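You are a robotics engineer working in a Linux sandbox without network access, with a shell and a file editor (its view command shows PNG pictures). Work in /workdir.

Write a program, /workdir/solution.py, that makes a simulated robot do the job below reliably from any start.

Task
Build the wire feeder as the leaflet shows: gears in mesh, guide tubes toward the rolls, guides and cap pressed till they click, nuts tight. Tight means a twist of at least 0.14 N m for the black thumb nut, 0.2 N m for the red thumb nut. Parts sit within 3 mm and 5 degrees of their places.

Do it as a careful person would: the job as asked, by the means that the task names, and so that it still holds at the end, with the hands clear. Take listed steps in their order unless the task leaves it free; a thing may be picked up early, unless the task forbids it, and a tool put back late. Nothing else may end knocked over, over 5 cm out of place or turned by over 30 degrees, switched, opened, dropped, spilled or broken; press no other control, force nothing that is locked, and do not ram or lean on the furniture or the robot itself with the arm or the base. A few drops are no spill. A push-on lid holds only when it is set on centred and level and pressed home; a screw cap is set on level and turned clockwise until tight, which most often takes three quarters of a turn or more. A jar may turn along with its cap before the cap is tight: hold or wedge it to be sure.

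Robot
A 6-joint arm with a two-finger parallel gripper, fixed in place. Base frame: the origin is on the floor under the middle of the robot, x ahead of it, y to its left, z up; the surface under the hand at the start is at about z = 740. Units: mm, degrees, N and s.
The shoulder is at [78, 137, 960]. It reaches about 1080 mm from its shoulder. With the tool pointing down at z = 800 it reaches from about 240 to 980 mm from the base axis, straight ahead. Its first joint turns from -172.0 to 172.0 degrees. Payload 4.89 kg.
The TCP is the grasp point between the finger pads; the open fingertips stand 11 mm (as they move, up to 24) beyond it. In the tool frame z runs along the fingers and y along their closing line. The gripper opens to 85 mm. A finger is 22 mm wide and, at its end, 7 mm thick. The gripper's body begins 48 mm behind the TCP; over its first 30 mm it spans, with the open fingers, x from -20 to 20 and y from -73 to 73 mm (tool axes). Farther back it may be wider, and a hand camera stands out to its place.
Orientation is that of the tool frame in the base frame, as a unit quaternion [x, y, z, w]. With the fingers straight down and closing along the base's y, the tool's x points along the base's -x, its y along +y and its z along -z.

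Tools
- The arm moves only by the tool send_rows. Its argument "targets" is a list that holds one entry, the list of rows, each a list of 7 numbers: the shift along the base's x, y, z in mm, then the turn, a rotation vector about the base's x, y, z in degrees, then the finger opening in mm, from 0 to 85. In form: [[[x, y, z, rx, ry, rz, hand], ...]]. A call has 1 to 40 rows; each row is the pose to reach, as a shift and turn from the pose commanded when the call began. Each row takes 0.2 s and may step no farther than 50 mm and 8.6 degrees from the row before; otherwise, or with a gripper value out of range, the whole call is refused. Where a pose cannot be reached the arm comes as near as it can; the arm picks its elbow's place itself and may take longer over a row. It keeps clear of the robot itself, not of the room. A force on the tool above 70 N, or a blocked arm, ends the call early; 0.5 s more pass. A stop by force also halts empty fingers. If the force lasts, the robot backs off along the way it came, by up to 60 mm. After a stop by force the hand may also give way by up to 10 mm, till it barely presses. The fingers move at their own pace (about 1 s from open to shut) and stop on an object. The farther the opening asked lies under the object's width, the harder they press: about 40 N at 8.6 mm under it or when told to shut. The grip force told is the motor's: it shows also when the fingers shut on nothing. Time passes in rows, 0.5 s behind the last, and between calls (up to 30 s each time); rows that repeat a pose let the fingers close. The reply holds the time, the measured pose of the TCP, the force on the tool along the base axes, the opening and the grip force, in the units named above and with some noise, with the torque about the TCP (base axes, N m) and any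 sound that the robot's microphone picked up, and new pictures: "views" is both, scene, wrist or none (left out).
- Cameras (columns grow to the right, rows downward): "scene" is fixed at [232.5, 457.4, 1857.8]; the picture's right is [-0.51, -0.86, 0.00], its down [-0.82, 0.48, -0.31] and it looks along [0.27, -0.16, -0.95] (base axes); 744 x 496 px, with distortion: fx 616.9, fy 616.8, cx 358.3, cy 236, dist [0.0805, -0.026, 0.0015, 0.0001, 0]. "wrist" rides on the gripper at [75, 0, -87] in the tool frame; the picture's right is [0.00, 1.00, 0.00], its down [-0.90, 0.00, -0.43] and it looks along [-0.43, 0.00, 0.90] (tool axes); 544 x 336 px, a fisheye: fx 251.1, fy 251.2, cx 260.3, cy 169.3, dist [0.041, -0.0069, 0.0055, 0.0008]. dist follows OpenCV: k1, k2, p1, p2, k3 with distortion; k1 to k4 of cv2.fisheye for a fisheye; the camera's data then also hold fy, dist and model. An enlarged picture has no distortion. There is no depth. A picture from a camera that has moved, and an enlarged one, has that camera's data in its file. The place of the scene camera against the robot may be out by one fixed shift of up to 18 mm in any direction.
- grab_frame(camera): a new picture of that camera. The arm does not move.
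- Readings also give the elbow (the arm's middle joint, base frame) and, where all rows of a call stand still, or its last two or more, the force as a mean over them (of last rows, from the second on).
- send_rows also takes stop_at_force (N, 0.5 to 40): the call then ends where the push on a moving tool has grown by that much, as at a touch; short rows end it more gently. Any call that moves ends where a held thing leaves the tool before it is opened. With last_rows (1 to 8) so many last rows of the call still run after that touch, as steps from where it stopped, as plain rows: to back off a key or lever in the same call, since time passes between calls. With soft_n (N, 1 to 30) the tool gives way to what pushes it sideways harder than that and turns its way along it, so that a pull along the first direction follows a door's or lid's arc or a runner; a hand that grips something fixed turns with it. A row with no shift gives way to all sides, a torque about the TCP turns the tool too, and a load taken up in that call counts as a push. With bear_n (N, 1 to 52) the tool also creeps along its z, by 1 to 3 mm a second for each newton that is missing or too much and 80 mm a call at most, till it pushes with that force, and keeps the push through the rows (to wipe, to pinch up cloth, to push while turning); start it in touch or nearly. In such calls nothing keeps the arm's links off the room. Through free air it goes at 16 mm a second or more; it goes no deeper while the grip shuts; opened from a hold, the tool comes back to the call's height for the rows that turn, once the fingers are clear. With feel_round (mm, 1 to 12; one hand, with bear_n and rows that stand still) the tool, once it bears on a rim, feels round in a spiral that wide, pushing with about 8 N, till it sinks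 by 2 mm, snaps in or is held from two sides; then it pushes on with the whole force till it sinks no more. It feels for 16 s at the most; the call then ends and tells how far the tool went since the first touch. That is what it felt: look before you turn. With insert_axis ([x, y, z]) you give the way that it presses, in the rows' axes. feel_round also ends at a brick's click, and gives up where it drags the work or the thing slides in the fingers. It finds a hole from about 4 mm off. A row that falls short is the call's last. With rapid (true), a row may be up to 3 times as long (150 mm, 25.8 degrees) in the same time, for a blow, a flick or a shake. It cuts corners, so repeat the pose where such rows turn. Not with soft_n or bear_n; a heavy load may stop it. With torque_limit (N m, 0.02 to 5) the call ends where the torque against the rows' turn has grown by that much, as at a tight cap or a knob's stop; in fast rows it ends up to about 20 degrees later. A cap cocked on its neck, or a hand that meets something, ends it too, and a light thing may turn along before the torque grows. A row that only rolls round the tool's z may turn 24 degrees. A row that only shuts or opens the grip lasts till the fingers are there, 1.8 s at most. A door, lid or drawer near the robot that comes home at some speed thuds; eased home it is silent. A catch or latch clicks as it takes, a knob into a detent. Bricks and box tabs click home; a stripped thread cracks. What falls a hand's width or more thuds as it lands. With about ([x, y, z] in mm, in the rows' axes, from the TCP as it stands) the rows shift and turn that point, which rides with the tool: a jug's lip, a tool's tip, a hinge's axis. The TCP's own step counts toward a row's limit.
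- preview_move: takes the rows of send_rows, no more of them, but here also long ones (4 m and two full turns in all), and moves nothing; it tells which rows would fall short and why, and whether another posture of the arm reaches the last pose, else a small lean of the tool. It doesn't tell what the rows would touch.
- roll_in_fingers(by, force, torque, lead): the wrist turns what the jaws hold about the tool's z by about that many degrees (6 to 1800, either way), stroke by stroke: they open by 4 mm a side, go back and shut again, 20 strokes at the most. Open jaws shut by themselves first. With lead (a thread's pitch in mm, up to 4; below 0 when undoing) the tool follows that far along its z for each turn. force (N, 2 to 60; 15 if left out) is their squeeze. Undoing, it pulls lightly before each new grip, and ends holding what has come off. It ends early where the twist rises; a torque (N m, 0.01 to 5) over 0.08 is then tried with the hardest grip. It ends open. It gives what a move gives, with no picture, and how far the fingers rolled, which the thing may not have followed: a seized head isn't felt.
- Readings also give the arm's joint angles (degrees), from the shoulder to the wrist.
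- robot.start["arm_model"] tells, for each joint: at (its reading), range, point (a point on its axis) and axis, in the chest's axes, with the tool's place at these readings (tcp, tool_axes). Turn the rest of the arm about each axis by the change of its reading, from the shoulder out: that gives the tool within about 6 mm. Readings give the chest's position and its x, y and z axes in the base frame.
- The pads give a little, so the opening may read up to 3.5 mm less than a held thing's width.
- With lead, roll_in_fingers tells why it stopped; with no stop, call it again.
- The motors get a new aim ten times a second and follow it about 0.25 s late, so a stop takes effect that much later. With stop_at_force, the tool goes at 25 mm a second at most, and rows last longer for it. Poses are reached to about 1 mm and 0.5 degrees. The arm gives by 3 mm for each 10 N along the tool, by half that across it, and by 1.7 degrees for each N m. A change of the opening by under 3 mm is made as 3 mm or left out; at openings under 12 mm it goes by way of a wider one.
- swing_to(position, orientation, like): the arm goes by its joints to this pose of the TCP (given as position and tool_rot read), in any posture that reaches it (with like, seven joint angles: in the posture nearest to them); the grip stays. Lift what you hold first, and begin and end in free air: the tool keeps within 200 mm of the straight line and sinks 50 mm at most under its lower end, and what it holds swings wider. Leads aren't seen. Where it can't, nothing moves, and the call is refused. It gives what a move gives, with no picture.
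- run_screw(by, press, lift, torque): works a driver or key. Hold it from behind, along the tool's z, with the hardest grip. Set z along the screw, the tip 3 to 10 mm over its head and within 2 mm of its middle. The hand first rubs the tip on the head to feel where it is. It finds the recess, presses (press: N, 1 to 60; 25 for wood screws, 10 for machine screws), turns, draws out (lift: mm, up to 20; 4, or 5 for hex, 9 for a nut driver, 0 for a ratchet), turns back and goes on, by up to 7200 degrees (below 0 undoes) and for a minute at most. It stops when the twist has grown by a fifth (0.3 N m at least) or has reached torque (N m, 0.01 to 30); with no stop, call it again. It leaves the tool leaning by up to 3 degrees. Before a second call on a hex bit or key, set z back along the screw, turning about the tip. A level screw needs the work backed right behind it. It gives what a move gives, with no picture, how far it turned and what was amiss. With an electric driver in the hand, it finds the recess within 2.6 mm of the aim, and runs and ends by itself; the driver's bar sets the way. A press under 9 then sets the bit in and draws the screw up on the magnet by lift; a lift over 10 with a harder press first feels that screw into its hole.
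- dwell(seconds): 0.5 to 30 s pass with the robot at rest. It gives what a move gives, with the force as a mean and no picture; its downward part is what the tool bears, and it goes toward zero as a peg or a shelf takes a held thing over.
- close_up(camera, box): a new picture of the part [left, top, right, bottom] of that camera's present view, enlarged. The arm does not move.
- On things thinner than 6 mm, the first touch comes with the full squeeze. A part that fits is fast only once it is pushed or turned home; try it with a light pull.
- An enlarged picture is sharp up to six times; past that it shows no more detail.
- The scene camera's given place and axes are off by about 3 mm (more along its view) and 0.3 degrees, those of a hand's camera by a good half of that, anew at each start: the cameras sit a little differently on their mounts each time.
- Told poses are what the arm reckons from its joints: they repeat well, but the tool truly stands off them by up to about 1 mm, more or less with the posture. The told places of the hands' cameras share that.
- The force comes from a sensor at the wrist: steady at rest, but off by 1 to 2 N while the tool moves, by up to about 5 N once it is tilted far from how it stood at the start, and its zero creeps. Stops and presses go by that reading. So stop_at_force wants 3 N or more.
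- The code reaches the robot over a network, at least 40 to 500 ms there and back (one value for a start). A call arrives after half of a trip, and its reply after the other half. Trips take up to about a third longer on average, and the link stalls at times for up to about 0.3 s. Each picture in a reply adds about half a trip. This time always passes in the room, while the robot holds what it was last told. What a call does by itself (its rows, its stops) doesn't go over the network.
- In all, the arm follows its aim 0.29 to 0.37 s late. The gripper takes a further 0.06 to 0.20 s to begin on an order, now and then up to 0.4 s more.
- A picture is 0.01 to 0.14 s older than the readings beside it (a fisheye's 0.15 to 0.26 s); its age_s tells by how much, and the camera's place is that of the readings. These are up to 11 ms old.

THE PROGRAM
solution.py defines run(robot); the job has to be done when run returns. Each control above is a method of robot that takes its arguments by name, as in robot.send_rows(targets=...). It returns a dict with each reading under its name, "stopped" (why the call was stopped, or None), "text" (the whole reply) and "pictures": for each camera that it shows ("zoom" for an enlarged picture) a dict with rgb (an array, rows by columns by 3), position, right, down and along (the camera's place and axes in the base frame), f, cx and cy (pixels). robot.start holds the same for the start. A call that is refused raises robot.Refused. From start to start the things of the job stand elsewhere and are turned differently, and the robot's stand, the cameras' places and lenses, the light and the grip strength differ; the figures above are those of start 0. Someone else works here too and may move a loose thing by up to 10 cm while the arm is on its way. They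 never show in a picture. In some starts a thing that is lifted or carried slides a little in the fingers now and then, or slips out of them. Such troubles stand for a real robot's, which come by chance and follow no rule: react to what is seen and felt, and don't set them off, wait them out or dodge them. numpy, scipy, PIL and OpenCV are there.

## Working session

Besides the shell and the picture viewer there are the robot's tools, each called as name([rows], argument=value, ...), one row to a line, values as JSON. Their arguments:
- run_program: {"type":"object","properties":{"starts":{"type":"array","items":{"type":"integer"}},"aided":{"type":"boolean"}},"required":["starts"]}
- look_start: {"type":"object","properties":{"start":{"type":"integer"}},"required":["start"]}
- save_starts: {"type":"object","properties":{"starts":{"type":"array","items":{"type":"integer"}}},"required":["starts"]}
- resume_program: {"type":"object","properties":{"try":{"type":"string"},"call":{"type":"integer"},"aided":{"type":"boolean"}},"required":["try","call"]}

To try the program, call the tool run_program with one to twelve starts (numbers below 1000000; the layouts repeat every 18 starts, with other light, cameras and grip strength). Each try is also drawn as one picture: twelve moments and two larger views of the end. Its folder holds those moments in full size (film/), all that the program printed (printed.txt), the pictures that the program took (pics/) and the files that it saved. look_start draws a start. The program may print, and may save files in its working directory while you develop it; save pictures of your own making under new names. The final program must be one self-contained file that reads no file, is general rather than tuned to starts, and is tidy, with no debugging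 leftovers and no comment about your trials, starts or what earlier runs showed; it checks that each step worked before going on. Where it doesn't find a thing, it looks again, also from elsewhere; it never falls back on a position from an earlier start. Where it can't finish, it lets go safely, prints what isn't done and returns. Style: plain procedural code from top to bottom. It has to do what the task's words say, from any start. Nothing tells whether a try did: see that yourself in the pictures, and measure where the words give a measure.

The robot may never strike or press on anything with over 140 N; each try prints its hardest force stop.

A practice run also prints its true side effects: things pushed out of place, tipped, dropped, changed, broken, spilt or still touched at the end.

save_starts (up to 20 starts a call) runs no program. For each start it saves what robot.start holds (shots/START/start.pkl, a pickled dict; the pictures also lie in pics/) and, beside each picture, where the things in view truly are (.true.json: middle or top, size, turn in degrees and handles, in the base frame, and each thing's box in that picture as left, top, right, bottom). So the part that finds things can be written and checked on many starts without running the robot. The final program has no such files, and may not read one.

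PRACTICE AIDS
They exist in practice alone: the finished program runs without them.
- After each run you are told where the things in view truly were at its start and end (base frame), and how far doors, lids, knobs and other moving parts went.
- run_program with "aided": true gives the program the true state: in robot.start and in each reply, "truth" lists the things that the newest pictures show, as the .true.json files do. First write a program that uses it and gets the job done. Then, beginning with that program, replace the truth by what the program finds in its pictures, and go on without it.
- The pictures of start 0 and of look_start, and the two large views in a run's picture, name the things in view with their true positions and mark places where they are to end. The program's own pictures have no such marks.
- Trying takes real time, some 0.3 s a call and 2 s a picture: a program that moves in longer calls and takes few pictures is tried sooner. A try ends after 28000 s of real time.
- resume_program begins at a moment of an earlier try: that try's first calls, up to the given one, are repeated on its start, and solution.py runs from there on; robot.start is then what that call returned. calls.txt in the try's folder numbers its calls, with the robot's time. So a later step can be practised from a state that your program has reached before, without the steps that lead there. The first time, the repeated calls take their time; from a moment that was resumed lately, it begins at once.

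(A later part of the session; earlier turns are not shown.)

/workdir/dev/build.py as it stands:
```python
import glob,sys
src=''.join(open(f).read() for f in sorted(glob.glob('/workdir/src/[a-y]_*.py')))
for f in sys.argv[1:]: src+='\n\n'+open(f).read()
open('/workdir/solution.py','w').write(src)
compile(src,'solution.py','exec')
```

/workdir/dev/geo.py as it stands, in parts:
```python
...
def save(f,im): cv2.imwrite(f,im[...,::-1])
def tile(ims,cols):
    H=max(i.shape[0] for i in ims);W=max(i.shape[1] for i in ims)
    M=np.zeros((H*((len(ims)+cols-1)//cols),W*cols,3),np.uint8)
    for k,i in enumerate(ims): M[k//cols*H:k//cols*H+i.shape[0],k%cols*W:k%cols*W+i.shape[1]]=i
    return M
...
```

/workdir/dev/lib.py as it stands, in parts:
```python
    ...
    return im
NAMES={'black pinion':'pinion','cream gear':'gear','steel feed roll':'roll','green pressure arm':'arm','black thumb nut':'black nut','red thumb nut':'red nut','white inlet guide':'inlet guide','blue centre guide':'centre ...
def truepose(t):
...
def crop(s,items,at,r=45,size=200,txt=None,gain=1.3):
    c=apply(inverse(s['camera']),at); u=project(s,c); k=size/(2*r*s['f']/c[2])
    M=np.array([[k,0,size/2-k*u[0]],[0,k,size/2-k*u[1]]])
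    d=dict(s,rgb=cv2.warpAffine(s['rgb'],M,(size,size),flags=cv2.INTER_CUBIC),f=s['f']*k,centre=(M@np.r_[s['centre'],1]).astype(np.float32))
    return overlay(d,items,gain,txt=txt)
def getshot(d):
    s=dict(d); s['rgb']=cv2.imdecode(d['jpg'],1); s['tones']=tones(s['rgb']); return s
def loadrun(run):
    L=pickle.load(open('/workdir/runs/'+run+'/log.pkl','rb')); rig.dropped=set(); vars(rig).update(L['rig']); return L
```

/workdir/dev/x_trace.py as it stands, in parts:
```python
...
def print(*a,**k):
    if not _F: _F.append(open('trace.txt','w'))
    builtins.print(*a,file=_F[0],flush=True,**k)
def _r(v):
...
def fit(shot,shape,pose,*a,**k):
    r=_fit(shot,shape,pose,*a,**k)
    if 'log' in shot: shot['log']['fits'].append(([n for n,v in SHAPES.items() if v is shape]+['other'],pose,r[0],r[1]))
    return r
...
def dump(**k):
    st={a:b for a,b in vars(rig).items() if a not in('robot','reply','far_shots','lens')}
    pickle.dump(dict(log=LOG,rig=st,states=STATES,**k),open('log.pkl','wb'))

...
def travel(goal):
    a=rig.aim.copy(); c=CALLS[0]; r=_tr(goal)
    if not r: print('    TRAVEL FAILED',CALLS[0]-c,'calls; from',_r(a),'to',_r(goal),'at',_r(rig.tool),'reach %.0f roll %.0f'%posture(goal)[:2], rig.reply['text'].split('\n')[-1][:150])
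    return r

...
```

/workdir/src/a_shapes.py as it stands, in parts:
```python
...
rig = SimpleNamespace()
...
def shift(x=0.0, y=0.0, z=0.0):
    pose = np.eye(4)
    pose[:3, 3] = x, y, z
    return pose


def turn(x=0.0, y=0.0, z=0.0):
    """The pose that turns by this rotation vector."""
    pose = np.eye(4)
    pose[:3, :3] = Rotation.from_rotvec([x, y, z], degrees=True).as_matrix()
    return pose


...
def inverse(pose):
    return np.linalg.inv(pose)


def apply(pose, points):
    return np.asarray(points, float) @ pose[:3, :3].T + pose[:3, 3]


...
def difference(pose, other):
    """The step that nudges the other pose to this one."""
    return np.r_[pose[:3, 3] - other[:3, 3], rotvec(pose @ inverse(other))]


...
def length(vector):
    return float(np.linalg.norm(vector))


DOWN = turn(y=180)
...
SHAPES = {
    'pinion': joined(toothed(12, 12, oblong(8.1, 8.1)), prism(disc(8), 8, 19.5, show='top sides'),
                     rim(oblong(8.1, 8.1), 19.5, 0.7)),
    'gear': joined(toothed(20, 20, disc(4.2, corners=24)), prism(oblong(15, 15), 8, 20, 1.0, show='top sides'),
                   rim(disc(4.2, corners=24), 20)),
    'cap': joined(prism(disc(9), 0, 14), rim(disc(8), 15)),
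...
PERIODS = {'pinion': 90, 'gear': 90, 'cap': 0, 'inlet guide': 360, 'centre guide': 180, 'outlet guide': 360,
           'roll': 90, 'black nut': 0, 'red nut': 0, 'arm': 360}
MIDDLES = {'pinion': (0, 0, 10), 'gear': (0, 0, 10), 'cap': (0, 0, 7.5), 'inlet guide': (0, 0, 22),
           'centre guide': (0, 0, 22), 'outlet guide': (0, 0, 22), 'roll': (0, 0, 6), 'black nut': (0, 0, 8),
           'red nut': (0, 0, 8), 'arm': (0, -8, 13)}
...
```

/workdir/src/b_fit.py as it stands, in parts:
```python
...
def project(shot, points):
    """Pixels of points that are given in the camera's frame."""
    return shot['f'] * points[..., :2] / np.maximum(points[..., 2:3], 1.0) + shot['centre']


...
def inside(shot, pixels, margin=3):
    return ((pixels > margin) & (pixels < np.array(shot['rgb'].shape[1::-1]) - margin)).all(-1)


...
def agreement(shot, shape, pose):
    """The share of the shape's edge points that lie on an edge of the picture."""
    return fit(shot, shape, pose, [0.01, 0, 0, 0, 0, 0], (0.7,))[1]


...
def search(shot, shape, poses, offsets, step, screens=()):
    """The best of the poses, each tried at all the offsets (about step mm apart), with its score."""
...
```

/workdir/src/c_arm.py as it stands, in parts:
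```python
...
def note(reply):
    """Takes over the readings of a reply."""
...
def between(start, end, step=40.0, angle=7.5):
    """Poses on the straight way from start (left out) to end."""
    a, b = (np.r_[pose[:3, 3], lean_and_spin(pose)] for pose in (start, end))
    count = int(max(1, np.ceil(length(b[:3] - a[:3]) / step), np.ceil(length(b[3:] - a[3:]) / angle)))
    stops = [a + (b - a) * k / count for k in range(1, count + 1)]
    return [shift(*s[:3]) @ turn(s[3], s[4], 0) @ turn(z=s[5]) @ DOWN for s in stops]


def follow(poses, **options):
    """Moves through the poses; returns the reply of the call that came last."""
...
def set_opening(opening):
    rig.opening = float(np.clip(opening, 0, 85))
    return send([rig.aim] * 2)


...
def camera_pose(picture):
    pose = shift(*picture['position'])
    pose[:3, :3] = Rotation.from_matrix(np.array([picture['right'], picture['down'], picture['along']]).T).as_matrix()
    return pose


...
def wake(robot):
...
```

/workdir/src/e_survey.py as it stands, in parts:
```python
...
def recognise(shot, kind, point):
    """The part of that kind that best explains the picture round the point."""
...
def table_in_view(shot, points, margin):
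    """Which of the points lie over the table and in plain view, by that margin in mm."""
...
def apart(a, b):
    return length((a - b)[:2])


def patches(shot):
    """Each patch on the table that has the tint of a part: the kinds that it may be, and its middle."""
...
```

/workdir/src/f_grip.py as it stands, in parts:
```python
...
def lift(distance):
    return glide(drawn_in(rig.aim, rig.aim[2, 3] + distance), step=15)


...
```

View /workdir/pics/v.png

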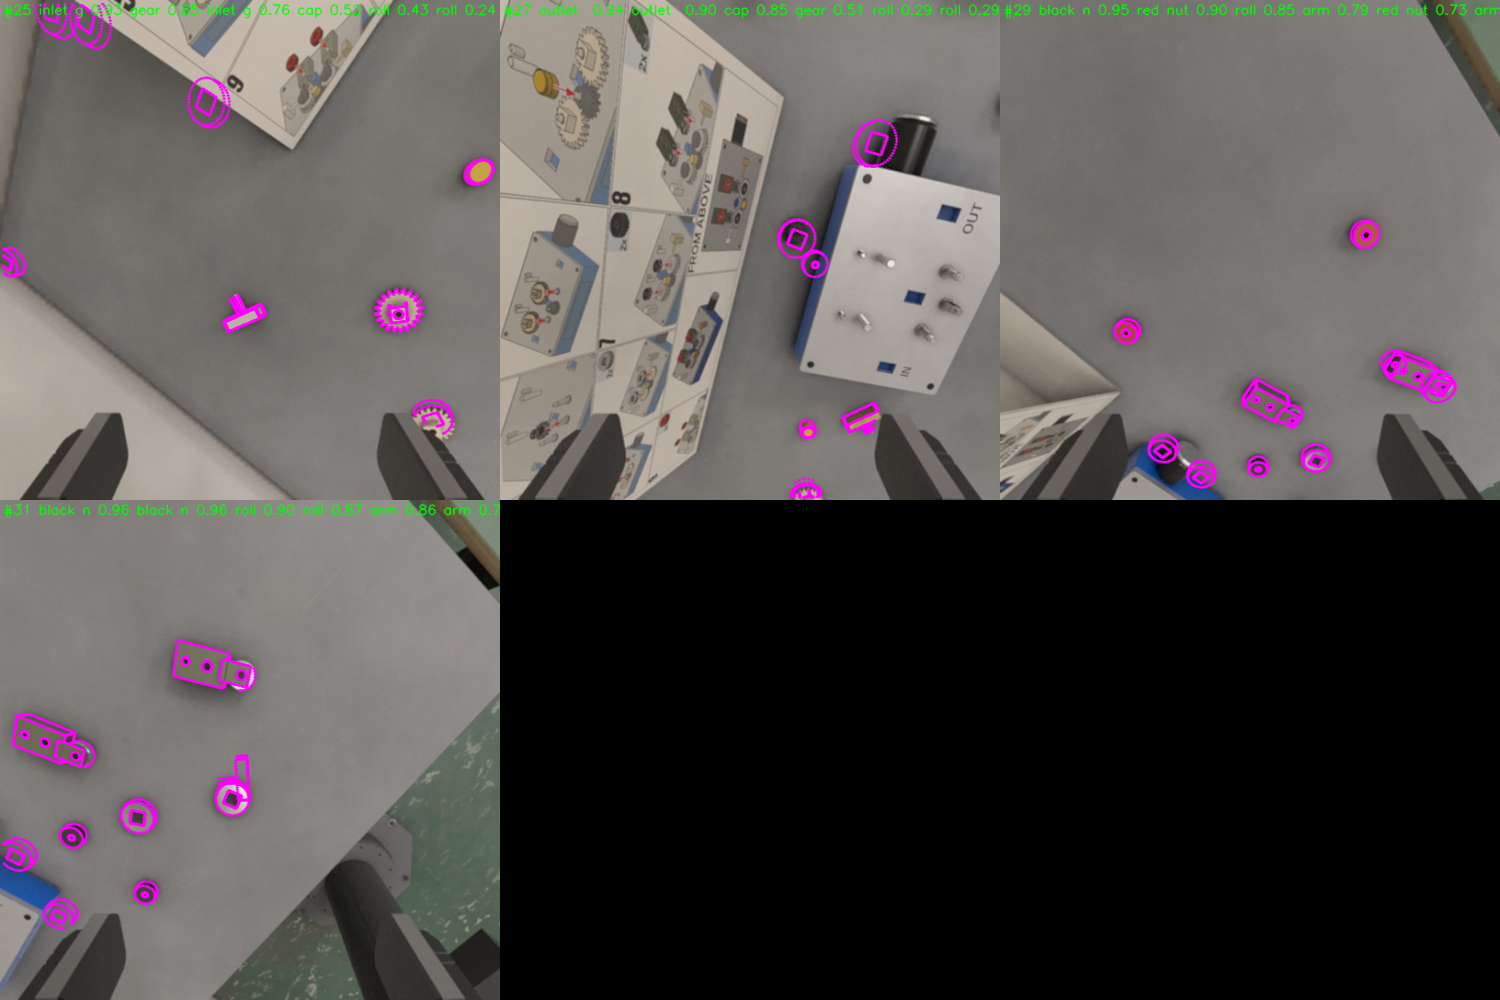

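```bash
cd /workdir && cat > dev/t16.py <<'EOF'
from lib import *
L=loadrun('025_start28'); ims=[]
for d in L['log']:
    if d['radius']==230 and d['call']>18:
        s=getshot(d); at=np.array([835,133,748.])
        if inside(s,project(s,apply(inverse(s['camera']),at))) and length(s['target']-at)<150:
            p=recognise(s,'pinion',at); ims.append(crop(s,[],at,70,250,'%d %.2f'%(d['call'],p.share)))
            print(d['call'],table_in_view(s,at[None],0),table_in_view(s,at[None],18),[(k[0],np.round(q[:2]-at[:2])) for k,q in patches(s) if apart(q,at)<80])
ims=ims[:6]
L=loadrun('025_start9')
for d in L['log']:
    if 150<=d['call']<=172 and d['radius']<60:
        s=getshot(d); f=d['fits'][-1]; print(d['call'],[round(f[3],2) for f in d['fits']])
        ims.append(crop(s,[(SHAPES['centre guide'],f[2])] if d['call']<160 else [],d['target'],40,250,'%d'%d['call']))
        if d['call']in(157,): ims.append(crop(s,[],d['target'],40,250))
save('pics/v.png',tile(ims,6))
EOF
python3 dev/t16.py
```

```text
27 [ True] [ True] [('pinion', array([-17.,  19.])), ('pinion', array([-17.,  21.])), ('roll', array([-16.,  27.]))]
45 [ True] [ True] [('pinion', array([-18.,  22.])), ('pinion', array([-19.,  25.])), ('roll', array([-17.,  29.]))]
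57 [ True] [ True] [('pinion', array([-15.,  16.])), ('pinion', array([-16.,  20.])), ('roll', array([-15.,  27.]))]
69 [ True] [ True] [('pinion', array([-18.,  23.])), ('pinion', array([-19.,  25.])), ('roll', array([-18.,  30.]))]
83 [ True] [ True] [('pinion', array([-18.,  23.])), ('pinion', array([-19.,  25.])), ('roll', array([-18.,  30.]))]
95 [ True] [ True] [('pinion', array([-16.,  18.])), ('pinion', array([-16.,  21.])), ('roll', array([-15.,  27.]))]
107 [ True] [ True] [('pinion', array([-18.,  22.])), ('pinion', array([-19.,  25.])), ('roll', array([-17.,  29.]))]
151 [0.91, 0.91, 0.8, 0.8, 0.83, 1.0, 0.83, 0.07, 0.83, 0.07]
157 [0.63, 0.69]
168 [0.16]
170 [0.23]
172 [0.16]
```

View /workdir/pics/v.png

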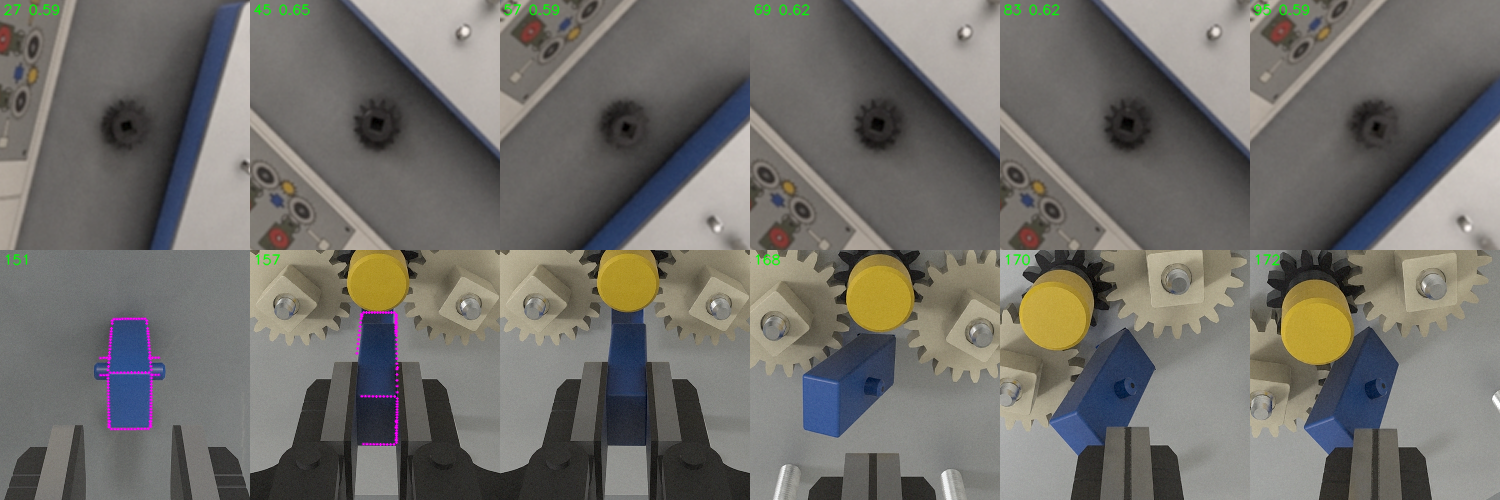

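```bash
cd /workdir && cat > dev/t17.py <<'EOF'
from lib import *
L=loadrun('025_start9'); ims=[]
d=[d for d in L['log'] if d['call']==157][0]; s=getshot(d); sh=SHAPES['centre guide']
for f in d['fits']:
    print(np.round(inverse(s['tool'])@f[2],2)[:3],f[3]); ims.append(crop(s,[(sh,f[2])],d['target'],34,370,'%.2f'%f[3]))
e=[d for d in L['log'] if d['call']==151][0]
G=d['fits'][0][2]; G=G.copy(); G[:3,3]-=8.7*s['tool'][:3,2]
ims.append(crop(s,[(sh,G)],d['target'],34,370,'expected %.2f'%agreement(s,sh,G)))
ims.append(crop(s,[],d['target'],34,370,gain=1.8))
save('pics/v.png',tile(ims,4))
EOF
python3 dev/t17.py; grep -h "grip change" runs/025*/trace.txt | awk '{gsub(/[][]/,""); if ($5>1.8||$5<-1.8||$4>1.6||$4<-1.6||$7>2||$7<-2||$8>2.5||$8<-2.5|| NF>14) print}'; grep -h "grip change" runs/025*/trace.txt | wc -l
```

```text
[[ 0.03 -1.   -0.   -0.12]
 [-1.   -0.03  0.01 -1.09]
 [-0.01  0.   -1.   62.75]] 0.6279557347297668
[[-0.   -0.99 -0.11  3.78]
 [-1.    0.01 -0.02 -0.38]
 [ 0.03  0.11 -0.99 53.9 ]] 0.6850994229316711
    grip change 0.0 0.1 -1.9 0.0 -0.0 -0.1 shares 0.73 gap 44.1 N 25.6 
    grip change -3.1 -0.1 3.4 -0.2 -17.3 0.3 shares 0.32 0.62 gap 12.0 N 31.4 
    grip change -0.3 -0.3 0.6 -0.0 -2.7 0.2 shares 0.64 0.88 gap 44.0 N 31.1 
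    grip change -1.4 -0.0 -1.3 -0.0 -1.4 -0.1 shares 0.66 0.98 gap 12.0 N 31.5 
    grip change -0.0 -0.5 -2.6 -0.0 0.0 0.0 shares 0.80 gap 36.8 N 31.8 
    grip change -0.0 -0.1 -2.5 -0.0 -0.0 -0.0 shares 0.76 gap 26.0 N 31.9 
    grip change -1.2 -0.1 1.5 -0.1 -2.2 -0.7 shares 0.57 0.82 gap 30.0 N 32.5 
    grip change -0.0 0.2 -2.2 -0.0 -0.0 0.1 shares 1.00 gap 14.8 N 32.1 
    grip change -0.0 0.4 -1.9 -0.0 0.0 -0.0 shares 0.98 gap 17.5 N 31.8 
    grip change 0.0 0.8 -0.3 0.0 0.0 -2.1 shares 0.55 0.68 gap 12.2 N 32.3 
    grip change -0.0 0.1 -1.3 0.0 -0.0 -0.1 shares 0.67 0.70 gap 44.1 N 31.4 
    grip change -2.5 0.5 4.6 -1.3 -14.0 -1.0 shares 0.49 0.71 gap 12.2 N 31.6 
    grip change -0.0 -0.0 -2.1 0.0 0.0 -0.2 shares 0.76 gap 12.2 N 32.0 
    grip change -0.0 0.2 -2.0 -0.0 0.0 -0.5 shares 0.70 gap 12.2 N 31.4 
    grip change -1.3 0.2 -1.1 0.1 -1.0 -0.0 shares 0.35 0.98 gap 12.2 N 31.5 
    grip change 0.0 -0.9 2.7 -0.0 0.0 -0.8 shares 0.82 gap 12.0 N 38.8 
    grip change -0.0 0.0 8.7 0.0 0.0 1.7 shares 0.63 0.69 gap 12.0 N 38.9 
94
```

View /workdir/pics/v.png

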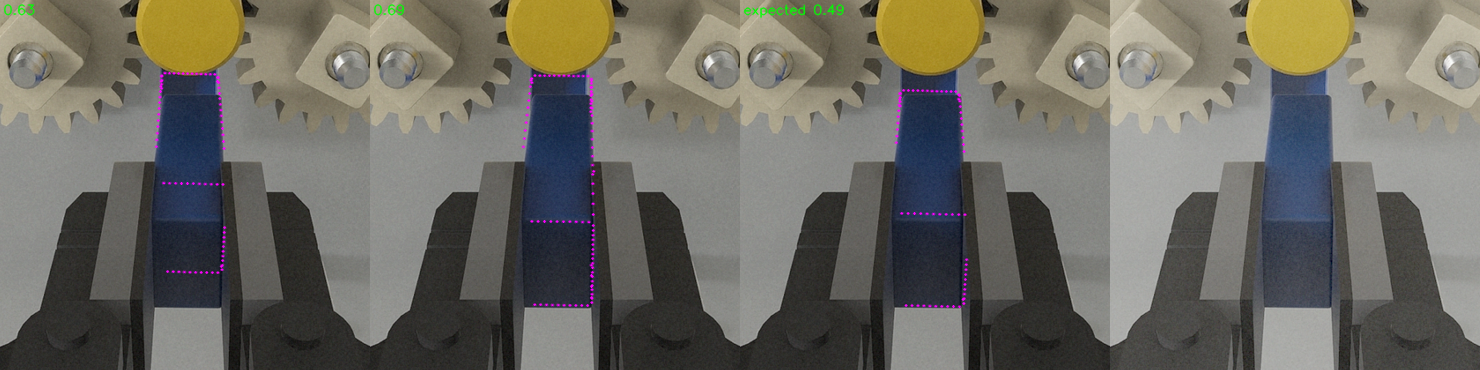

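```bash
cd /workdir && cat > dev/t18.py <<'EOF'
from lib import *
ims=[]
for run in sorted(glob.glob('runs/025*')):
    L=loadrun(run[5:])
    for d in L['log']:
        if d['radius']==42 and len(d['fits'])>1 and d['fits'][0][3]<0.6 and len(ims)<12:
            s=getshot(d); f=d['fits'][1]; print(run,d['call'],f[0][0],[round(f[3],2) for f in d['fits']])
            ims+=[crop(s,[(SHAPES[f[0][0]],f[2])],d['target'],34,250,'%s %d'%(run[14:],d['call'])),crop(s,[],d['target'],34,250)]
save('pics/v.png',tile(ims,6))
EOF
python3 dev/t18.py; grep -h "bear_n': 7\|feel_round\|press_from\|put_aside\|install  -> False\|pick  -> False" runs/025*/trace.txt | cut -c1-220
```

```text
runs/025_start23 116 inlet guide [0.32, 0.62]
runs/025_start23 414 arm [0.57, 0.82]
runs/025_start7 128 inlet guide [0.55, 0.68]
runs/025_start7 168 centre guide [0.49, 0.71]
runs/025_start7 214 outlet guide [0.35, 0.98]
   #60 send_rows {'bear_n': 7} [-30.4 -30.4 35.6] F [0.2, 1.0, 7.8] M [-0.01, -0.05, -0.05] gap 14.8 | 
   #207 send_rows {'bear_n': 7} [78.2 -12.3 53.6] F [-1.5, 0.3, 6.7] M [0.01, 0.1, -0.01] gap 12.0 | 
   #208 send_rows {'bear_n': 10, 'feel_round': 2.5} [78.4 -11.0 45.6] F [-0.1, 0.3, 0.9] M [0.07, -0.06, 0.01] gap 12.0 | mean force: [-1.24, -0.02, 6.53] / the tool went since the first touch: [1.4, -0.1, -8.0] / heard:
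   #244 send_rows {'bear_n': 7} [29.3 -30.8 33.9] F [1.1, 0.1, 6.4] M [0.15, -0.05, -0.02] gap 36.9 | 
   #373 send_rows {'bear_n': 7} [-30.2 35.7 57.6] F [-2.1, -0.2, 5.8] M [0.01, -0.02, -0.03] gap 30.0 | 
   #374 send_rows {'bear_n': 10, 'feel_round': 2.5} [-30.3 37.0 29.0] F [0.6, -0.1, 0.5] M [0.08, 0.03, 0.0] gap 30.0 | mean force: [-0.66, -0.51, 3.67] / the tool went since the first touch: [1.1, 0.0, -28.6] / stopped 
   #391 send_rows {'bear_n': 7} [30.3 36.7 28.6] F [0.1, -1.5, 5.4] M [0.03, -0.25, -0.05] gap 30.0 | 
   #71 send_rows {'bear_n': 7} [-31.4 -30.7 39.8] F [0.6, 4.1, 1.1] M [0.08, -0.04, 0.01] gap 14.8 | 
   #72 send_rows {'bear_n': 10, 'feel_round': 2.5} [-31.7 -30.8 35.2] F [-6.5, 4.0, 8.3] M [0.1, 0.17, 0.0] gap 14.8 | mean force: [-0.25, 1.8, 7.33] / the tool went since the first touch: [-0.1, 0.3, 0.0]
   #88 send_rows {'bear_n': 7} [31.0 -31.5 42.1] F [-2.1, -4.0, 2.2] M [-0.11, -0.01, 0.02] gap 14.8 | 
   #89 send_rows {'bear_n': 10, 'feel_round': 2.5} [31.5 -31.1 35.4] F [-1.6, -0.1, 1.4] M [-0.06, -0.07, 0.01] gap 14.8 | mean force: [-0.25, -1.27, 7.06] / the tool went since the first touch: [0.1, -0.7, 0.0] / stoppe
#123 t284  pick  -> False 
   #203 send_rows {'bear_n': 7} [78.0 -12.6 46.6] F [-0.5, 0.5, 5.7] M [-0.03, -0.03, -0.01] gap 12.0 | 
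#214 t454  pick  -> False 
   #232 send_rows {'bear_n': 7} [-31.1 -31.5 41.1] F [-2.4, 3.2, 1.0] M [0.04, 0.01, 0.01] gap 36.8 | 
   #233 send_rows {'bear_n': 10, 'feel_round': 2.5} [-32.7 -31.4 33.7] F [-4.3, -3.4, 8.1] M [-0.12, 0.02, -0.01] gap 36.8 | mean force: [-1.91, 0.55, 6.72] / the tool went since the first touch: [0.2, 1.6, -0.4]
   #284 send_rows {'bear_n': 7} [29.9 -31.1 37.8] F [-2.7, -1.5, 0.1] M [-0.02, 0.0, 0.02] gap 36.8 | 
   #285 send_rows {'bear_n': 10, 'feel_round': 2.5} [30.8 -32.6 33.9] F [0.8, 0.6, 1.1] M [-0.03, 0.01, 0.0] gap 36.8 | mean force: [-1.06, 0.13, 7.12] / the tool went since the first touch: [-1.3, -0.9, 0.0] / stopped i
   #432 send_rows {'bear_n': 7} [29.9 36.1 47.8] F [3.4, 1.5, 1.1] M [0.03, 0.01, 0.02] gap 30.0 | 
   #433 send_rows {'bear_n': 10, 'feel_round': 2.5} [29.0 37.0 28.9] F [-6.4, -12.9, 9.0] M [-0.27, -0.02, -0.18] gap 30.0 | mean force: [1.09, -0.06, 5.82] / the tool went since the first touch: [0.8, 0.9, -0.1]
   #118 send_rows {'bear_n': 7} [-78.3 -12.3 53.7] F [-2.1, 0.4, 6.7] M [0.02, 0.0, 0.01] gap 12.1 | 
   #119 send_rows {'bear_n': 10, 'feel_round': 2.5} [-77.5 -11.8 45.8] F [0.9, 1.1, 1.8] M [-0.14, 0.07, 0.04] gap 12.1 | mean force: [-1.54, 0.04, 6.75] / the tool went since the first touch: [0.9, -0.8, -7.9] / heard: 
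#143 t315  install  -> False 
   #201 send_rows {'bear_n': 7} [77.3 -12.2 46.9] F [0.8, -0.5, 6.6] M [-0.12, -0.18, 0.0] gap 12.1 | 
#213 t460  install  -> False 
   #231 send_rows {'bear_n': 7} [-28.8 -30.2 33.7] F [-1.6, -1.7, 5.9] M [0.0, -0.31, -0.02] gap 36.9 | 
#319 t866  pick  -> False 
   #397 send_rows {'bear_n': 7} [-29.9 36.4 48.4] F [3.7, -1.4, 0.1] M [0.21, -0.27, 0.03] gap 30.1 | 
   #398 send_rows {'bear_n': 10, 'feel_round': 2.5} [-30.6 37.4 28.7] F [-1.7, -1.8, 0.8] M [0.22, -0.35, 0.0] gap 30.1 | mean force: [1.2, -1.33, 2.54] / the tool went since the first touch: [0.7, 0.4, -9.9] / stopped i
   #414 send_rows {'bear_n': 7} [29.5 36.4 39.4] F [2.6, 0.1, 5.1] M [0.11, -0.02, -0.05] gap 30.1 | 
   #415 send_rows {'bear_n': 10, 'feel_round': 2.5} [29.7 36.6 29.1] F [-1.5, -1.8, 1.2] M [0.18, -0.16, 0.03] gap 30.1 | mean force: [0.52, -1.4, 5.92] / the tool went since the first touch: [0.2, 0.0, -10.6] / stopped 
   #44 send_rows {'bear_n': 7} [-0.4 -44.2 36.8] F [-3.0, 1.9, -1.0] M [0.03, 0.06, 0.02] gap 16.0 | 
   #71 send_rows {'bear_n': 7} [-31.0 -31.3 35.9] F [-3.9, 2.6, 5.3] M [-0.07, 0.03, -0.02] gap 14.8 | 
   #99 send_rows {'bear_n': 7} [30.8 -31.0 35.8] F [-2.8, -3.1, 5.7] M [-0.01, 0.04, 0.0] gap 14.8 | 
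#174 t365  pick  -> False 
   #233 send_rows {'bear_n': 7} [-30.7 -31.1 44.6] F [-3.8, 3.6, 6.2] M [-0.01, 0.09, -0.04] gap 36.9 | 
   #234 send_rows {'bear_n': 10, 'feel_round': 2.5} [-31.5 -31.6 34.2] F [-0.1, -0.1, 0.0] M [-0.05, 0.0, 0.01] gap 36.9 | mean force: [-1.92, 1.37, 5.44] / the tool went since the first touch: [-0.7, 0.6, -10.5] / stopp
#245 t501  install  -> False 
   #275 send_rows {'bear_n': 7} [29.5 -31.3 34.2] F [-3.2, 4.0, 4.4] M [0.03, 0.04, 0.01] gap 36.9 | 
#410 t1103  install  -> False 
   #428 send_rows {'bear_n': 7} [29.7 35.8 29.0] F [-0.9, 1.5, 6.1] M [-0.05, 0.05, -0.06] gap 30.0 | 
#448 t1219  install  -> False 
   #59 send_rows {'bear_n': 7} [-30.7 -31.0 35.9] F [3.1, 0.2, 5.0] M [0.07, -0.08, -0.03] gap 14.7 | 
   #130 send_rows {'bear_n': 7} [-78.7 -13.0 53.8] F [-1.5, -0.1, 6.0] M [0.01, 0.05, -0.01] gap 12.0 | 
   #131 send_rows {'bear_n': 10, 'feel_round': 2.5} [-78.6 -10.5 45.9] F [1.2, 2.9, 0.7] M [-0.29, 0.04, -0.03] gap 12.0 | mean force: [-1.07, -0.1, 6.95] / the tool went since the first touch: [2.4, -0.3, -7.9] / heard:
#167 t354   press_from_above  -> None 
#172 t359  install  -> False 
```

View /workdir/pics/v.png

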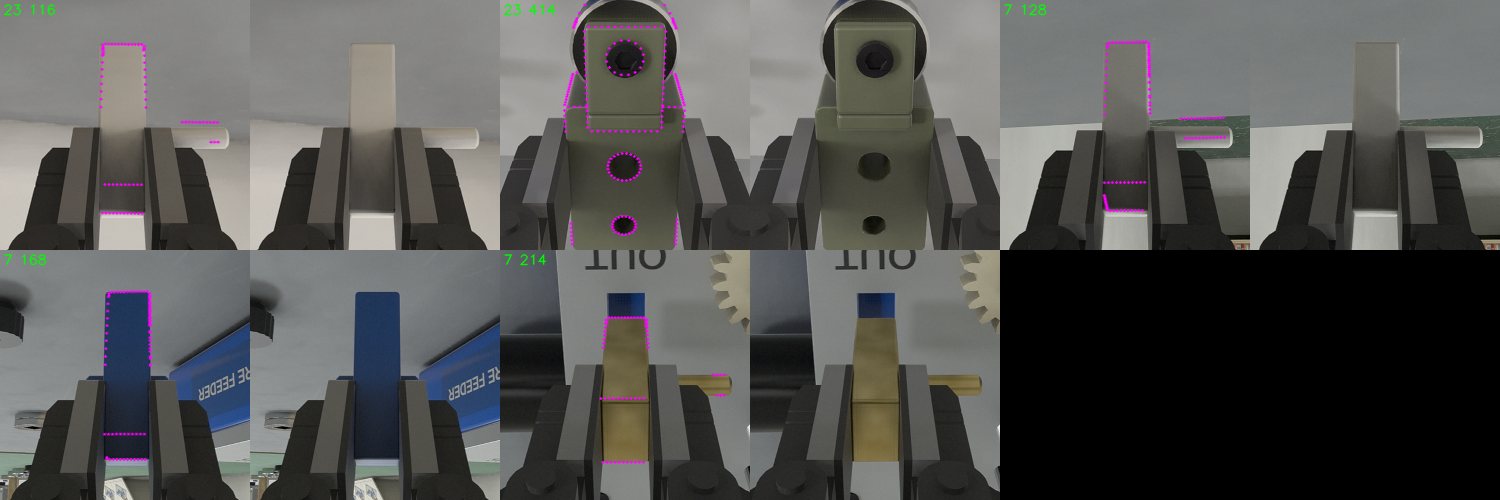

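```bash
cd /workdir && cat > dev/t19.py <<'EOF'
from lib import *
import re
def measure(s,kind,expected,sx=1.0):
    shape,middle=SHAPES[kind],MIDDLES[kind]; axes=s['tool']; spin=2 if PERIODS[kind] else 0
    sl=np.array([(x,y,z) for x in(-1.4,-.7,0,.7,1.4) for y in(-1.4,-.7,0,.7,1.4) for z in np.arange(-2.1,1.5,.7)])@axes[:3,:3].T
    p,_=search(s,shape,[expected],sl,.7)
    return fit(s,shape,p,[sx,1,2,0,0,spin],axes=axes,about=middle)
for run in sorted(glob.glob('runs/025*')+glob.glob('runs/023*')):
    L=loadrun(run[5:]); tr=open(run+'/trace.txt').read()
    for i,d in enumerate(L['log']):
        if d['radius']==42 and L['log'][i-1]['radius']==125 and d['fits'][0][0][0] in('inlet guide','centre guide','outlet guide','arm'):
            s=getshot(d); f=d['fits'][0]; kind=f[0][0]
            exp=f[1].copy(); exp[:3,3]+=d['target']-apply(exp,MIDDLES[kind])
            p,sh=measure(s,kind,exp)
            plate=L['log'][i-1]['fits'][-1][2]
            g0=inverse(s['tool'])@exp; g=inverse(s['tool'])@p
            # where the tool should stand on the plate
            seat_y=-12.5 if 'guide' in kind else 33.45
            off=lambda P:(inverse(plate)@s['tool'])[1,3]-(inverse(plate)@P)[1,3]
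            m=[x for x in re.finditer(r"#(\d+) send_rows \{'bear_n': (\d+)[^}]*\} \[(\S+) (\S+) (\S+)\]",tr) if d['call']<int(x[1])<d['call']+7]
            print(run[5:],d['call'],kind[:6],'d',apply(g,MIDDLES[kind])-apply(g0,MIDDLES[kind]),'share %.2f (%.2f)'%(sh,f[3]),'toolx.y %.0f'%(inverse(plate)@s['tool'])[1,0],'old %.1f new %.1f'%(seat_y+off(f[2]),seat_y+off(p)),'real',[(x[2],x[4]) for x in m])
EOF
python3 dev/t19.py
```

```text
023_start1 139 inlet  d [-0.3  -1.09  1.06] share 0.82 (0.82) toolx.y -1 old -11.9 new -12.0 real [('7', '-11.0'), ('26', '-11.0')]
023_start1 169 centre d [-1.08 -1.    1.78] share 0.71 (0.73) toolx.y -1 old -12.7 new -13.6 real [('7', '-11.7'), ('26', '-11.5')]
023_start1 199 outlet d [-0.59 -1.41  1.02] share 0.95 (0.86) toolx.y -1 old -11.9 new -12.3 real [('26', '-11.2')]
023_start15 126 inlet  d [-0.88  0.15  1.29] share 0.84 (0.65) toolx.y -1 old -12.8 new -13.7 real [('26', '-12.2')]
023_start15 162 centre d [-0.7   0.16  2.35] share 0.79 (0.81) toolx.y -1 old -12.3 new -13.1 real [('7', '-11.9'), ('10', '-12.0'), ('26', '-11.8')]
023_start15 203 outlet d [-1.1   0.23  1.33] share 0.97 (0.81) toolx.y -1 old -12.9 new -13.9 real [('26', '-12.2')]
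025_start20 125 inlet  d [-0.88  0.31  1.75] share 0.88 (0.77) toolx.y -1 old -12.2 new -13.2 real [('26', '-11.5')]
025_start20 163 centre d [-0.98 -0.12  1.81] share 0.77 (0.76) toolx.y -1 old -12.1 new -13.4 real [('26', '-11.7')]
025_start20 204 outlet d [0.37 0.2  1.09] share 0.85 (0.85) toolx.y -1 old -12.9 new -12.5 real [('7', '-12.3'), ('10', '-11.0'), ('26', '-10.6')]
025_start20 370 arm d [ 0.84 -0.15  0.27] share 0.85 (0.70) toolx.y -1 old 34.9 new 35.7 real [('7', '35.7'), ('10', '37.0')]
025_start20 388 arm d [0.26 0.37 0.3 ] share 0.84 (0.84) toolx.y -1 old 35.4 new 35.2 real [('7', '36.7')]
025_start23 133 inlet  d [-1.4  -0.23  1.22] share 0.76 (0.78) toolx.y -1 old -12.3 new -13.4 real [('26', '-12.2')]
025_start23 171 centre d [-1.36  0.24  1.65] share 0.80 (0.75) toolx.y -1 old -12.5 new -13.9 real [('26', '-11.9')]
025_start23 200 outlet d [-2.93 -0.31  0.54] share 0.95 (0.66) toolx.y -1 old -12.3 new -15.2 real [('7', '-12.6'), ('26', '-13.2')]
025_start23 414 arm d [-0.62 -0.34  1.19] share 0.69 (0.57) toolx.y -1 old 35.4 new 34.4 real []
025_start23 429 arm d [-0.14 -0.45  0.16] share 0.83 (0.74) toolx.y -1 old 35.5 new 35.4 real [('7', '36.1'), ('10', '37.0')]
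025_start4 115 inlet  d [ 0.1  -0.14  1.38] share 0.77 (0.75) toolx.y -1 old -12.8 new -12.5 real [('7', '-12.3'), ('10', '-11.8'), ('26', '-11.6')]
025_start4 158 centre d [-1.72 -0.79  2.26] share 0.83 (0.71) toolx.y -1 old -12.7 new -14.6 real [('26', '-11.8')]
025_start4 198 outlet d [-0.47 -0.66  0.83] share 0.98 (1.00) toolx.y -1 old -12.7 new -13.0 real [('7', '-12.2'), ('26', '-11.7')]
025_start4 394 arm d [ 0.72 -0.49  0.08] share 0.78 (0.78) toolx.y -1 old 35.3 new 35.7 real [('7', '36.4'), ('10', '37.4')]
025_start4 411 arm d [-0.04 -0.67  0.19] share 0.82 (0.72) toolx.y -1 old 35.4 new 35.1 real [('7', '36.4'), ('10', '36.6')]
025_start7 141 inlet  d [-0.85  0.37  1.2 ] share 0.86 (0.80) toolx.y -1 old -13.1 new -14.1 real [('26', '-12.2')]
025_start7 184 centre d [-1.57 -0.08  1.25] share 0.75 (0.76) toolx.y -1 old -12.6 new -14.2 real [('26', '-12.4')]
025_start7 214 outlet d [-2.37  0.13  0.57] share 0.83 (0.35) toolx.y -1 old -12.3 new -14.9 real [('26', '-13.2')]
025_start7 398 arm d [-1.32  0.07  0.18] share 0.83 (0.79) toolx.y -1 old 35.4 new 33.9 real []
025_start7 425 arm d [-0.86 -0.34  0.03] share 0.83 (0.81) toolx.y -1 old 35.4 new 34.3 real [('7', '35.8')]
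025_start9 127 inlet  d [ 1.18 -0.53  1.27] share 0.88 (0.82) toolx.y -1 old -12.6 new -11.6 real [('7', '-13.0'), ('10', '-10.5'), ('26', '-10.5')]
025_start9 157 centre d [-1.75  0.92  1.23] share 0.89 (0.63) toolx.y -1 old -12.9 new -14.5 real [('26', '-12.8')]
```

```bash
cd /workdir && cat > dev/x_e1.py <<'EOF'
def run(robot):
    wake(robot); P=builtins.print
    base=shift(600,100,1000)@DOWN
    def tail(name):
        a=rig.tool.copy(); t=rig.reply['t']; out=[]
        for k in range(4):
            r=robot.dwell(seconds=0.5) if k else robot.close_up(camera='wrist',box=[200,100,300,200])
            if 'position' in r: note(r); out.append('%.2f %s'%(r['t']-t,_r(difference(rig.tool,a))))
            else: out.append('pic '+_r(difference(camera_pose(r['pictures']['zoom'])@inverse(rig.mount),a)))
        P(name,'miss',_r(difference(a,rig.aim)),'|',' | '.join(out))
    for k in range(2):
        travel(shift(y=150*k)@base); tail('travel')
        travel(shift(x=60,y=150*k,z=-110)@base@turn(z=40)); tail('travel down')
        tool=shift(z=-40)@rig.aim
        follow(between(rig.aim,tool,5)+[tool],stop_at_force=6); tail('guarded')
        set_opening(20); tail('close')
        lift(32); tail('lift')
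        set_opening(40); tail('open')
EOF
python3 dev/build.py dev/x_trace.py dev/x_e1.py
```

```text
(no output)
```

run_program(starts=[23], aided=true)

```text
start 23: the program ran to its end; ended at 66 s after 60 calls; force stops 0; side effects: none; picture: runs/026_start23/film.png
truly, at the start (base frame, mm): black pinion middle [827.0, 533.0, 750.0], turned -84.0 degrees; cream gear middle [582.0, 492.0, 750.0], turned 156.0 degrees; steel feed roll middle [635.0, -101.0, 746.0], turned -110.0 degrees; green pressure arm middle [600.0, -277.0, 753.0], turned -97.0 degrees; cream gear middle [745.0, 385.0, 750.0], turned 19.0 degrees; steel feed roll middle [408.0, -149.0, 746.0], turned 180.0 degrees; green pressure arm middle [543.0, -166.0, 753.0], turned 90.0 degrees; black thumb nut middle [794.0, -104.0, 748.0], turned 141.0 degrees; red thumb nut middle [464.0, 214.0, 748.0], turned -180.0 degrees; black thumb nut middle [419.0, 0.0, 748.0], turned 3.0 degrees; red thumb nut middle [369.0, -36.0, 748.0], turned 87.0 degrees; white inlet guide middle [532.0, 652.0, 749.0], turned -116.0 degrees; blue centre guide middle [657.0, 540.0, 749.0], turned 116.0 degrees; brass outlet guide middle [710.0, 618.0, 749.0], turned 10.0 degrees; yellow shaft cap middle [686.0, 384.0, 747.0], turned -32.0 degrees
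truly, at the end (base frame, mm): black pinion middle [827.0, 533.0, 750.0], turned -84.0 degrees; cream gear middle [582.0, 492.0, 750.0], turned 156.0 degrees; steel feed roll middle [635.0, -101.0, 746.0], turned -110.0 degrees; green pressure arm middle [600.0, -277.0, 753.0], turned -97.0 degrees; cream gear middle [745.0, 385.0, 750.0], turned 19.0 degrees; steel feed roll middle [408.0, -149.0, 746.0], turned 180.0 degrees; green pressure arm middle [543.0, -166.0, 753.0], turned 90.0 degrees; black thumb nut middle [794.0, -104.0, 748.0], turned 141.0 degrees; red thumb nut middle [464.0, 214.0, 748.0], turned -180.0 degrees; black thumb nut middle [419.0, 0.0, 748.0], turned 3.0 degrees; red thumb nut middle [369.0, -36.0, 748.0], turned 87.0 degrees; white inlet guide middle [532.0, 652.0, 749.0], turned -116.0 degrees; blue centre guide middle [657.0, 540.0, 749.0], turned 116.0 degrees; brass outlet guide middle [710.0, 618.0, 749.0], turned 10.0 degrees; yellow shaft cap middle [686.0, 384.0, 747.0], turned -32.0 degrees; wire feeder body middle [625.0, 192.0, 783.0], turned -90.0 degrees
travel miss [0.2 -0.2 -0.2 -0.0 0.0 0.1] | pic [-0.2 0.0 0.2 -0.1 0.1 -0.0] | 1.20 [-0.2 0.1 0.1 0.0 0.0 0.0] | 2.30 [-0.1 0.1 0.1 0.0 0.0 0.0] | 3.40 [-0.2 0.1 0.1 0.0 0.0 0.0]
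travel down miss [-0.1 0.3 -0.1 0.3 -0.1 0.0] | pic [0.7 0.3 0.2 -0.1 0.0 0.1] | 1.20 [0.0 0.0 0.0 -0.0 -0.0 0.1] | 2.30 [0.0 0.0 0.0 -0.0 -0.0 0.1] | 3.40 [0.0 0.0 0.0 -0.0 -0.0 0.1]
guarded miss [-0.1 -0.1 -0.1 0.3 -0.1 0.1] | pic [0.5 0.8 0.1 -0.1 0.0 -0.0] | 1.20 [0.1 0.0 0.2 -0.0 -0.0 -0.0] | 2.30 [0.1 0.0 0.1 -0.0 -0.0 -0.0] | 3.40 [0.1 0.0 0.1 -0.0 -0.0 -0.0]
close miss [-0.0 -0.1 0.0 0.3 -0.1 0.1] | pic [0.4 0.8 0.1 -0.1 0.0 -0.0] | 1.20 [0.0 0.0 0.0 -0.0 -0.0 -0.0] | 2.30 [0.0 0.0 0.0 -0.0 -0.0 -0.0] | 3.40 [0.0 0.0 0.0 -0.0 -0.0 -0.0]
lift miss [-0.1 0.0 0.2 0.3 -0.1 0.1] | pic [0.4 0.7 -0.0 -0.1 0.0 -0.0] | 1.30 [-0.1 0.0 0.0 -0.0 -0.0 -0.0] | 2.40 [-0.1 0.0 0.0 -0.0 -0.0 -0.0] | 3.50 [-0.1 0.0 0.0 -0.0 -0.0 -0.0]
open miss [-0.2 0.0 0.2 0.3 -0.1 0.1] | pic [0.3 0.7 -0.1 -0.1 0.0 -0.0] | 1.30 [0.0 0.0 0.0 -0.0 -0.0 -0.0] | 2.30 [0.0 0.0 0.0 -0.0 -0.0 -0.0] | 3.40 [0.0 0.0 0.0 -0.0 -0.0 -0.0]
travel miss [0.0 -0.1 0.1 0.1 0.1 0.2] | pic [0.1 -0.4 0.1 -0.1 0.0 -0.0] | 1.20 [0.0 -0.1 -0.1 0.0 -0.0 -0.0] | 2.30 [0.0 -0.1 -0.1 0.0 -0.0 -0.0] | 3.40 [0.0 -0.1 -0.1 0.0 -0.0 -0.0]
travel down miss [0.2 -0.4 -0.2 0.3 -0.1 0.1] | pic [0.5 0.7 -0.0 -0.1 0.0 0.0] | 1.20 [0.0 0.0 0.0 -0.0 -0.0 0.1] | 2.30 [0.0 0.0 0.0 -0.0 -0.0 0.1] | 3.40 [-0.1 0.0 0.0 -0.0 -0.0 0.1]
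guarded miss [0.2 -0.2 0.3 0.3 -0.1 0.2] | pic [0.4 0.8 0.1 -0.1 0.0 -0.0] | 1.30 [-0.1 0.0 0.0 0.0 0.0 -0.0] | 2.40 [-0.1 0.0 0.0 0.0 0.0 -0.0] | 3.50 [-0.1 0.0 0.0 0.0 0.0 -0.0]
close miss [0.1 -0.2 0.3 0.3 -0.1 0.2] | pic [0.5 0.7 0.2 -0.1 0.0 -0.0] | 1.20 [0.0 0.0 0.0 0.0 0.0 -0.0] | 2.30 [0.0 0.0 0.0 0.0 0.0 -0.0] | 3.40 [0.0 0.0 0.0 0.0 0.0 -0.0]
lift miss [-0.1 -0.1 -0.1 0.3 -0.1 0.2] | pic [0.6 0.7 0.2 -0.1 0.0 -0.0] | 1.20 [0.0 0.0 -0.1 0.0 0.0 -0.0] | 2.30 [0.0 0.0 -0.1 0.0 0.0 -0.0] | 3.40 [0.0 0.0 -0.1 0.0 0.0 -0.0]
open miss [-0.1 -0.1 -0.2 0.3 -0.1 0.2] | pic [0.6 0.7 0.2 -0.1 0.0 -0.1] | 1.30 [0.0 0.0 0.0 0.0 0.0 -0.0] | 2.40 [0.0 0.0 0.0 0.0 0.0 -0.0] | 3.50 [0.0 0.0 0.0 0.0 0.0 -0.0]
```

```bash
cd /workdir && cat > dev/x_e1.py <<'EOF'
def run(robot):
    wake(robot); D=[('start',rig.tool.copy(),camera_pose(rig.lens))]
    for x,y,z,spin,lx,ly in[(600,100,1050,0,0,0),(600,100,1050,60,0,0),(600,100,1050,120,0,0),(600,100,1050,-60,0,0),(600,100,1050,-130,0,0),(600,100,1050,0,35,0),(600,100,1050,0,0,-35),(500,500,1050,0,0,0),(500,-300,1000,0,0,0),(500,-300,1000,-100,-25,20)]:
        if travel(shift(x,y,z)@turn(lx,ly,0)@turn(z=spin)@DOWN):
            D.append(('zoom',rig.tool.copy(),camera_pose(robot.close_up(camera='wrist',box=[200,100,300,200])['pictures']['zoom'])))
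            if spin in(0,120) and not lx and not ly and y==100: D.append(('plain',rig.tool.copy(),camera_pose(robot.grab_frame(camera='wrist')['pictures']['wrist'])))
    pickle.dump(D,open('pairs.pkl','wb'))
EOF
python3 dev/build.py dev/x_trace.py dev/x_e1.py
```

```text
(no output)
```

run_program(starts=[23,7], aided=true)

```text
start 23: the program ran to its end; ended at 42 s after 24 calls; force stops 0; side effects: none; picture: runs/027_start23/film.png
truly, at the start (base frame, mm): black pinion middle [827.0, 533.0, 750.0], turned -84.0 degrees; cream gear middle [582.0, 492.0, 750.0], turned 156.0 degrees; steel feed roll middle [635.0, -101.0, 746.0], turned -110.0 degrees; green pressure arm middle [600.0, -277.0, 753.0], turned -97.0 degrees; cream gear middle [745.0, 385.0, 750.0], turned 19.0 degrees; steel feed roll middle [408.0, -149.0, 746.0], turned 180.0 degrees; green pressure arm middle [543.0, -166.0, 753.0], turned 90.0 degrees; black thumb nut middle [794.0, -104.0, 748.0], turned 141.0 degrees; red thumb nut middle [464.0, 214.0, 748.0], turned -180.0 degrees; black thumb nut middle [419.0, 0.0, 748.0], turned 3.0 degrees; red thumb nut middle [369.0, -36.0, 748.0], turned 87.0 degrees; white inlet guide middle [532.0, 652.0, 749.0], turned -116.0 degrees; blue centre guide middle [657.0, 540.0, 749.0], turned 116.0 degrees; brass outlet guide middle [710.0, 618.0, 749.0], turned 10.0 degrees; yellow shaft cap middle [686.0, 384.0, 747.0], turned -32.0 degrees
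truly, at the end (base frame, mm): black pinion middle [827.0, 533.0, 750.0], turned -84.0 degrees; cream gear middle [582.0, 492.0, 750.0], turned 156.0 degrees; steel feed roll middle [635.0, -101.0, 746.0], turned -110.0 degrees; green pressure arm middle [600.0, -277.0, 753.0], turned -97.0 degrees; cream gear middle [745.0, 385.0, 750.0], turned 19.0 degrees; steel feed roll middle [408.0, -149.0, 746.0], turned 180.0 degrees; green pressure arm middle [543.0, -166.0, 753.0], turned 90.0 degrees; black thumb nut middle [794.0, -104.0, 748.0], turned 141.0 degrees; red thumb nut middle [464.0, 214.0, 748.0], turned -180.0 degrees; black thumb nut middle [419.0, 0.0, 748.0], turned 3.0 degrees; red thumb nut middle [369.0, -36.0, 748.0], turned 87.0 degrees; white inlet guide middle [532.0, 652.0, 749.0], turned -116.0 degrees; blue centre guide middle [657.0, 540.0, 749.0], turned 116.0 degrees; brass outlet guide middle [710.0, 618.0, 749.0], turned 10.0 degrees; yellow shaft cap middle [686.0, 384.0, 747.0], turned -32.0 degrees; black spacer ring middle [585.0, -640.0, 746.0], turned -90.0 degrees

start 7: the program ran to its end; ended at 42 s after 24 calls; force stops 0; side effects: none; picture: runs/027_start7/film.png
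truly, at the start (base frame, mm): black pinion middle [506.0, 486.0, 750.0], turned -139.0 degrees; cream gear middle [702.0, 767.0, 750.0], turned 27.0 degrees; steel feed roll middle [593.0, -35.0, 746.0], turned -29.0 degrees; green pressure arm middle [705.0, -44.0, 753.0], turned 15.0 degrees; cream gear middle [814.0, 533.0, 750.0], turned -115.0 degrees; steel feed roll middle [802.0, -76.0, 746.0], turned -81.0 degrees; green pressure arm middle [734.0, 53.0, 753.0], turned 164.0 degrees; black thumb nut middle [904.0, -16.0, 748.0], turned 111.0 degrees; red thumb nut middle [803.0, 33.0, 748.0], turned -6.0 degrees; black thumb nut middle [534.0, 231.0, 748.0], turned -161.0 degrees; red thumb nut middle [935.0, 50.0, 748.0], turned -15.0 degrees; white inlet guide middle [606.0, 402.0, 749.0], turned -97.0 degrees; blue centre guide middle [559.0, 304.0, 749.0], turned -57.0 degrees; brass outlet guide middle [737.0, 510.0, 749.0], turned -122.0 degrees; yellow shaft cap middle [646.0, 559.0, 747.0], turned 137.0 degrees; wire feeder body middle [725.0, 242.0, 783.0], turned -90.0 degrees
truly, at the end (base frame, mm): black pinion middle [506.0, 486.0, 750.0], turned -139.0 degrees; cream gear middle [702.0, 767.0, 750.0], turned 27.0 degrees; steel feed roll middle [593.0, -35.0, 746.0], turned -29.0 degrees; green pressure arm middle [705.0, -44.0, 753.0], turned 15.0 degrees; cream gear middle [814.0, 533.0, 750.0], turned -115.0 degrees; steel feed roll middle [802.0, -76.0, 746.0], turned -81.0 degrees; green pressure arm middle [734.0, 53.0, 753.0], turned 164.0 degrees; black thumb nut middle [904.0, -16.0, 748.0], turned 111.0 degrees; red thumb nut middle [803.0, 33.0, 748.0], turned -6.0 degrees; black thumb nut middle [534.0, 231.0, 748.0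], turned -161.0 degrees; red thumb nut middle [935.0, 50.0, 748.0], turned -15.0 degrees; white inlet guide middle [606.0, 402.0, 749.0], turned -97.0 degrees; blue centre guide middle [559.0, 304.0, 749.0], turned -57.0 degrees; brass outlet guide middle [737.0, 510.0, 749.0], turned -122.0 degrees; yellow shaft cap middle [646.0, 559.0, 747.0], turned 137.0 degrees; black spacer ring middle [685.0, -590.0, 746.0], turned -90.0 degrees
```

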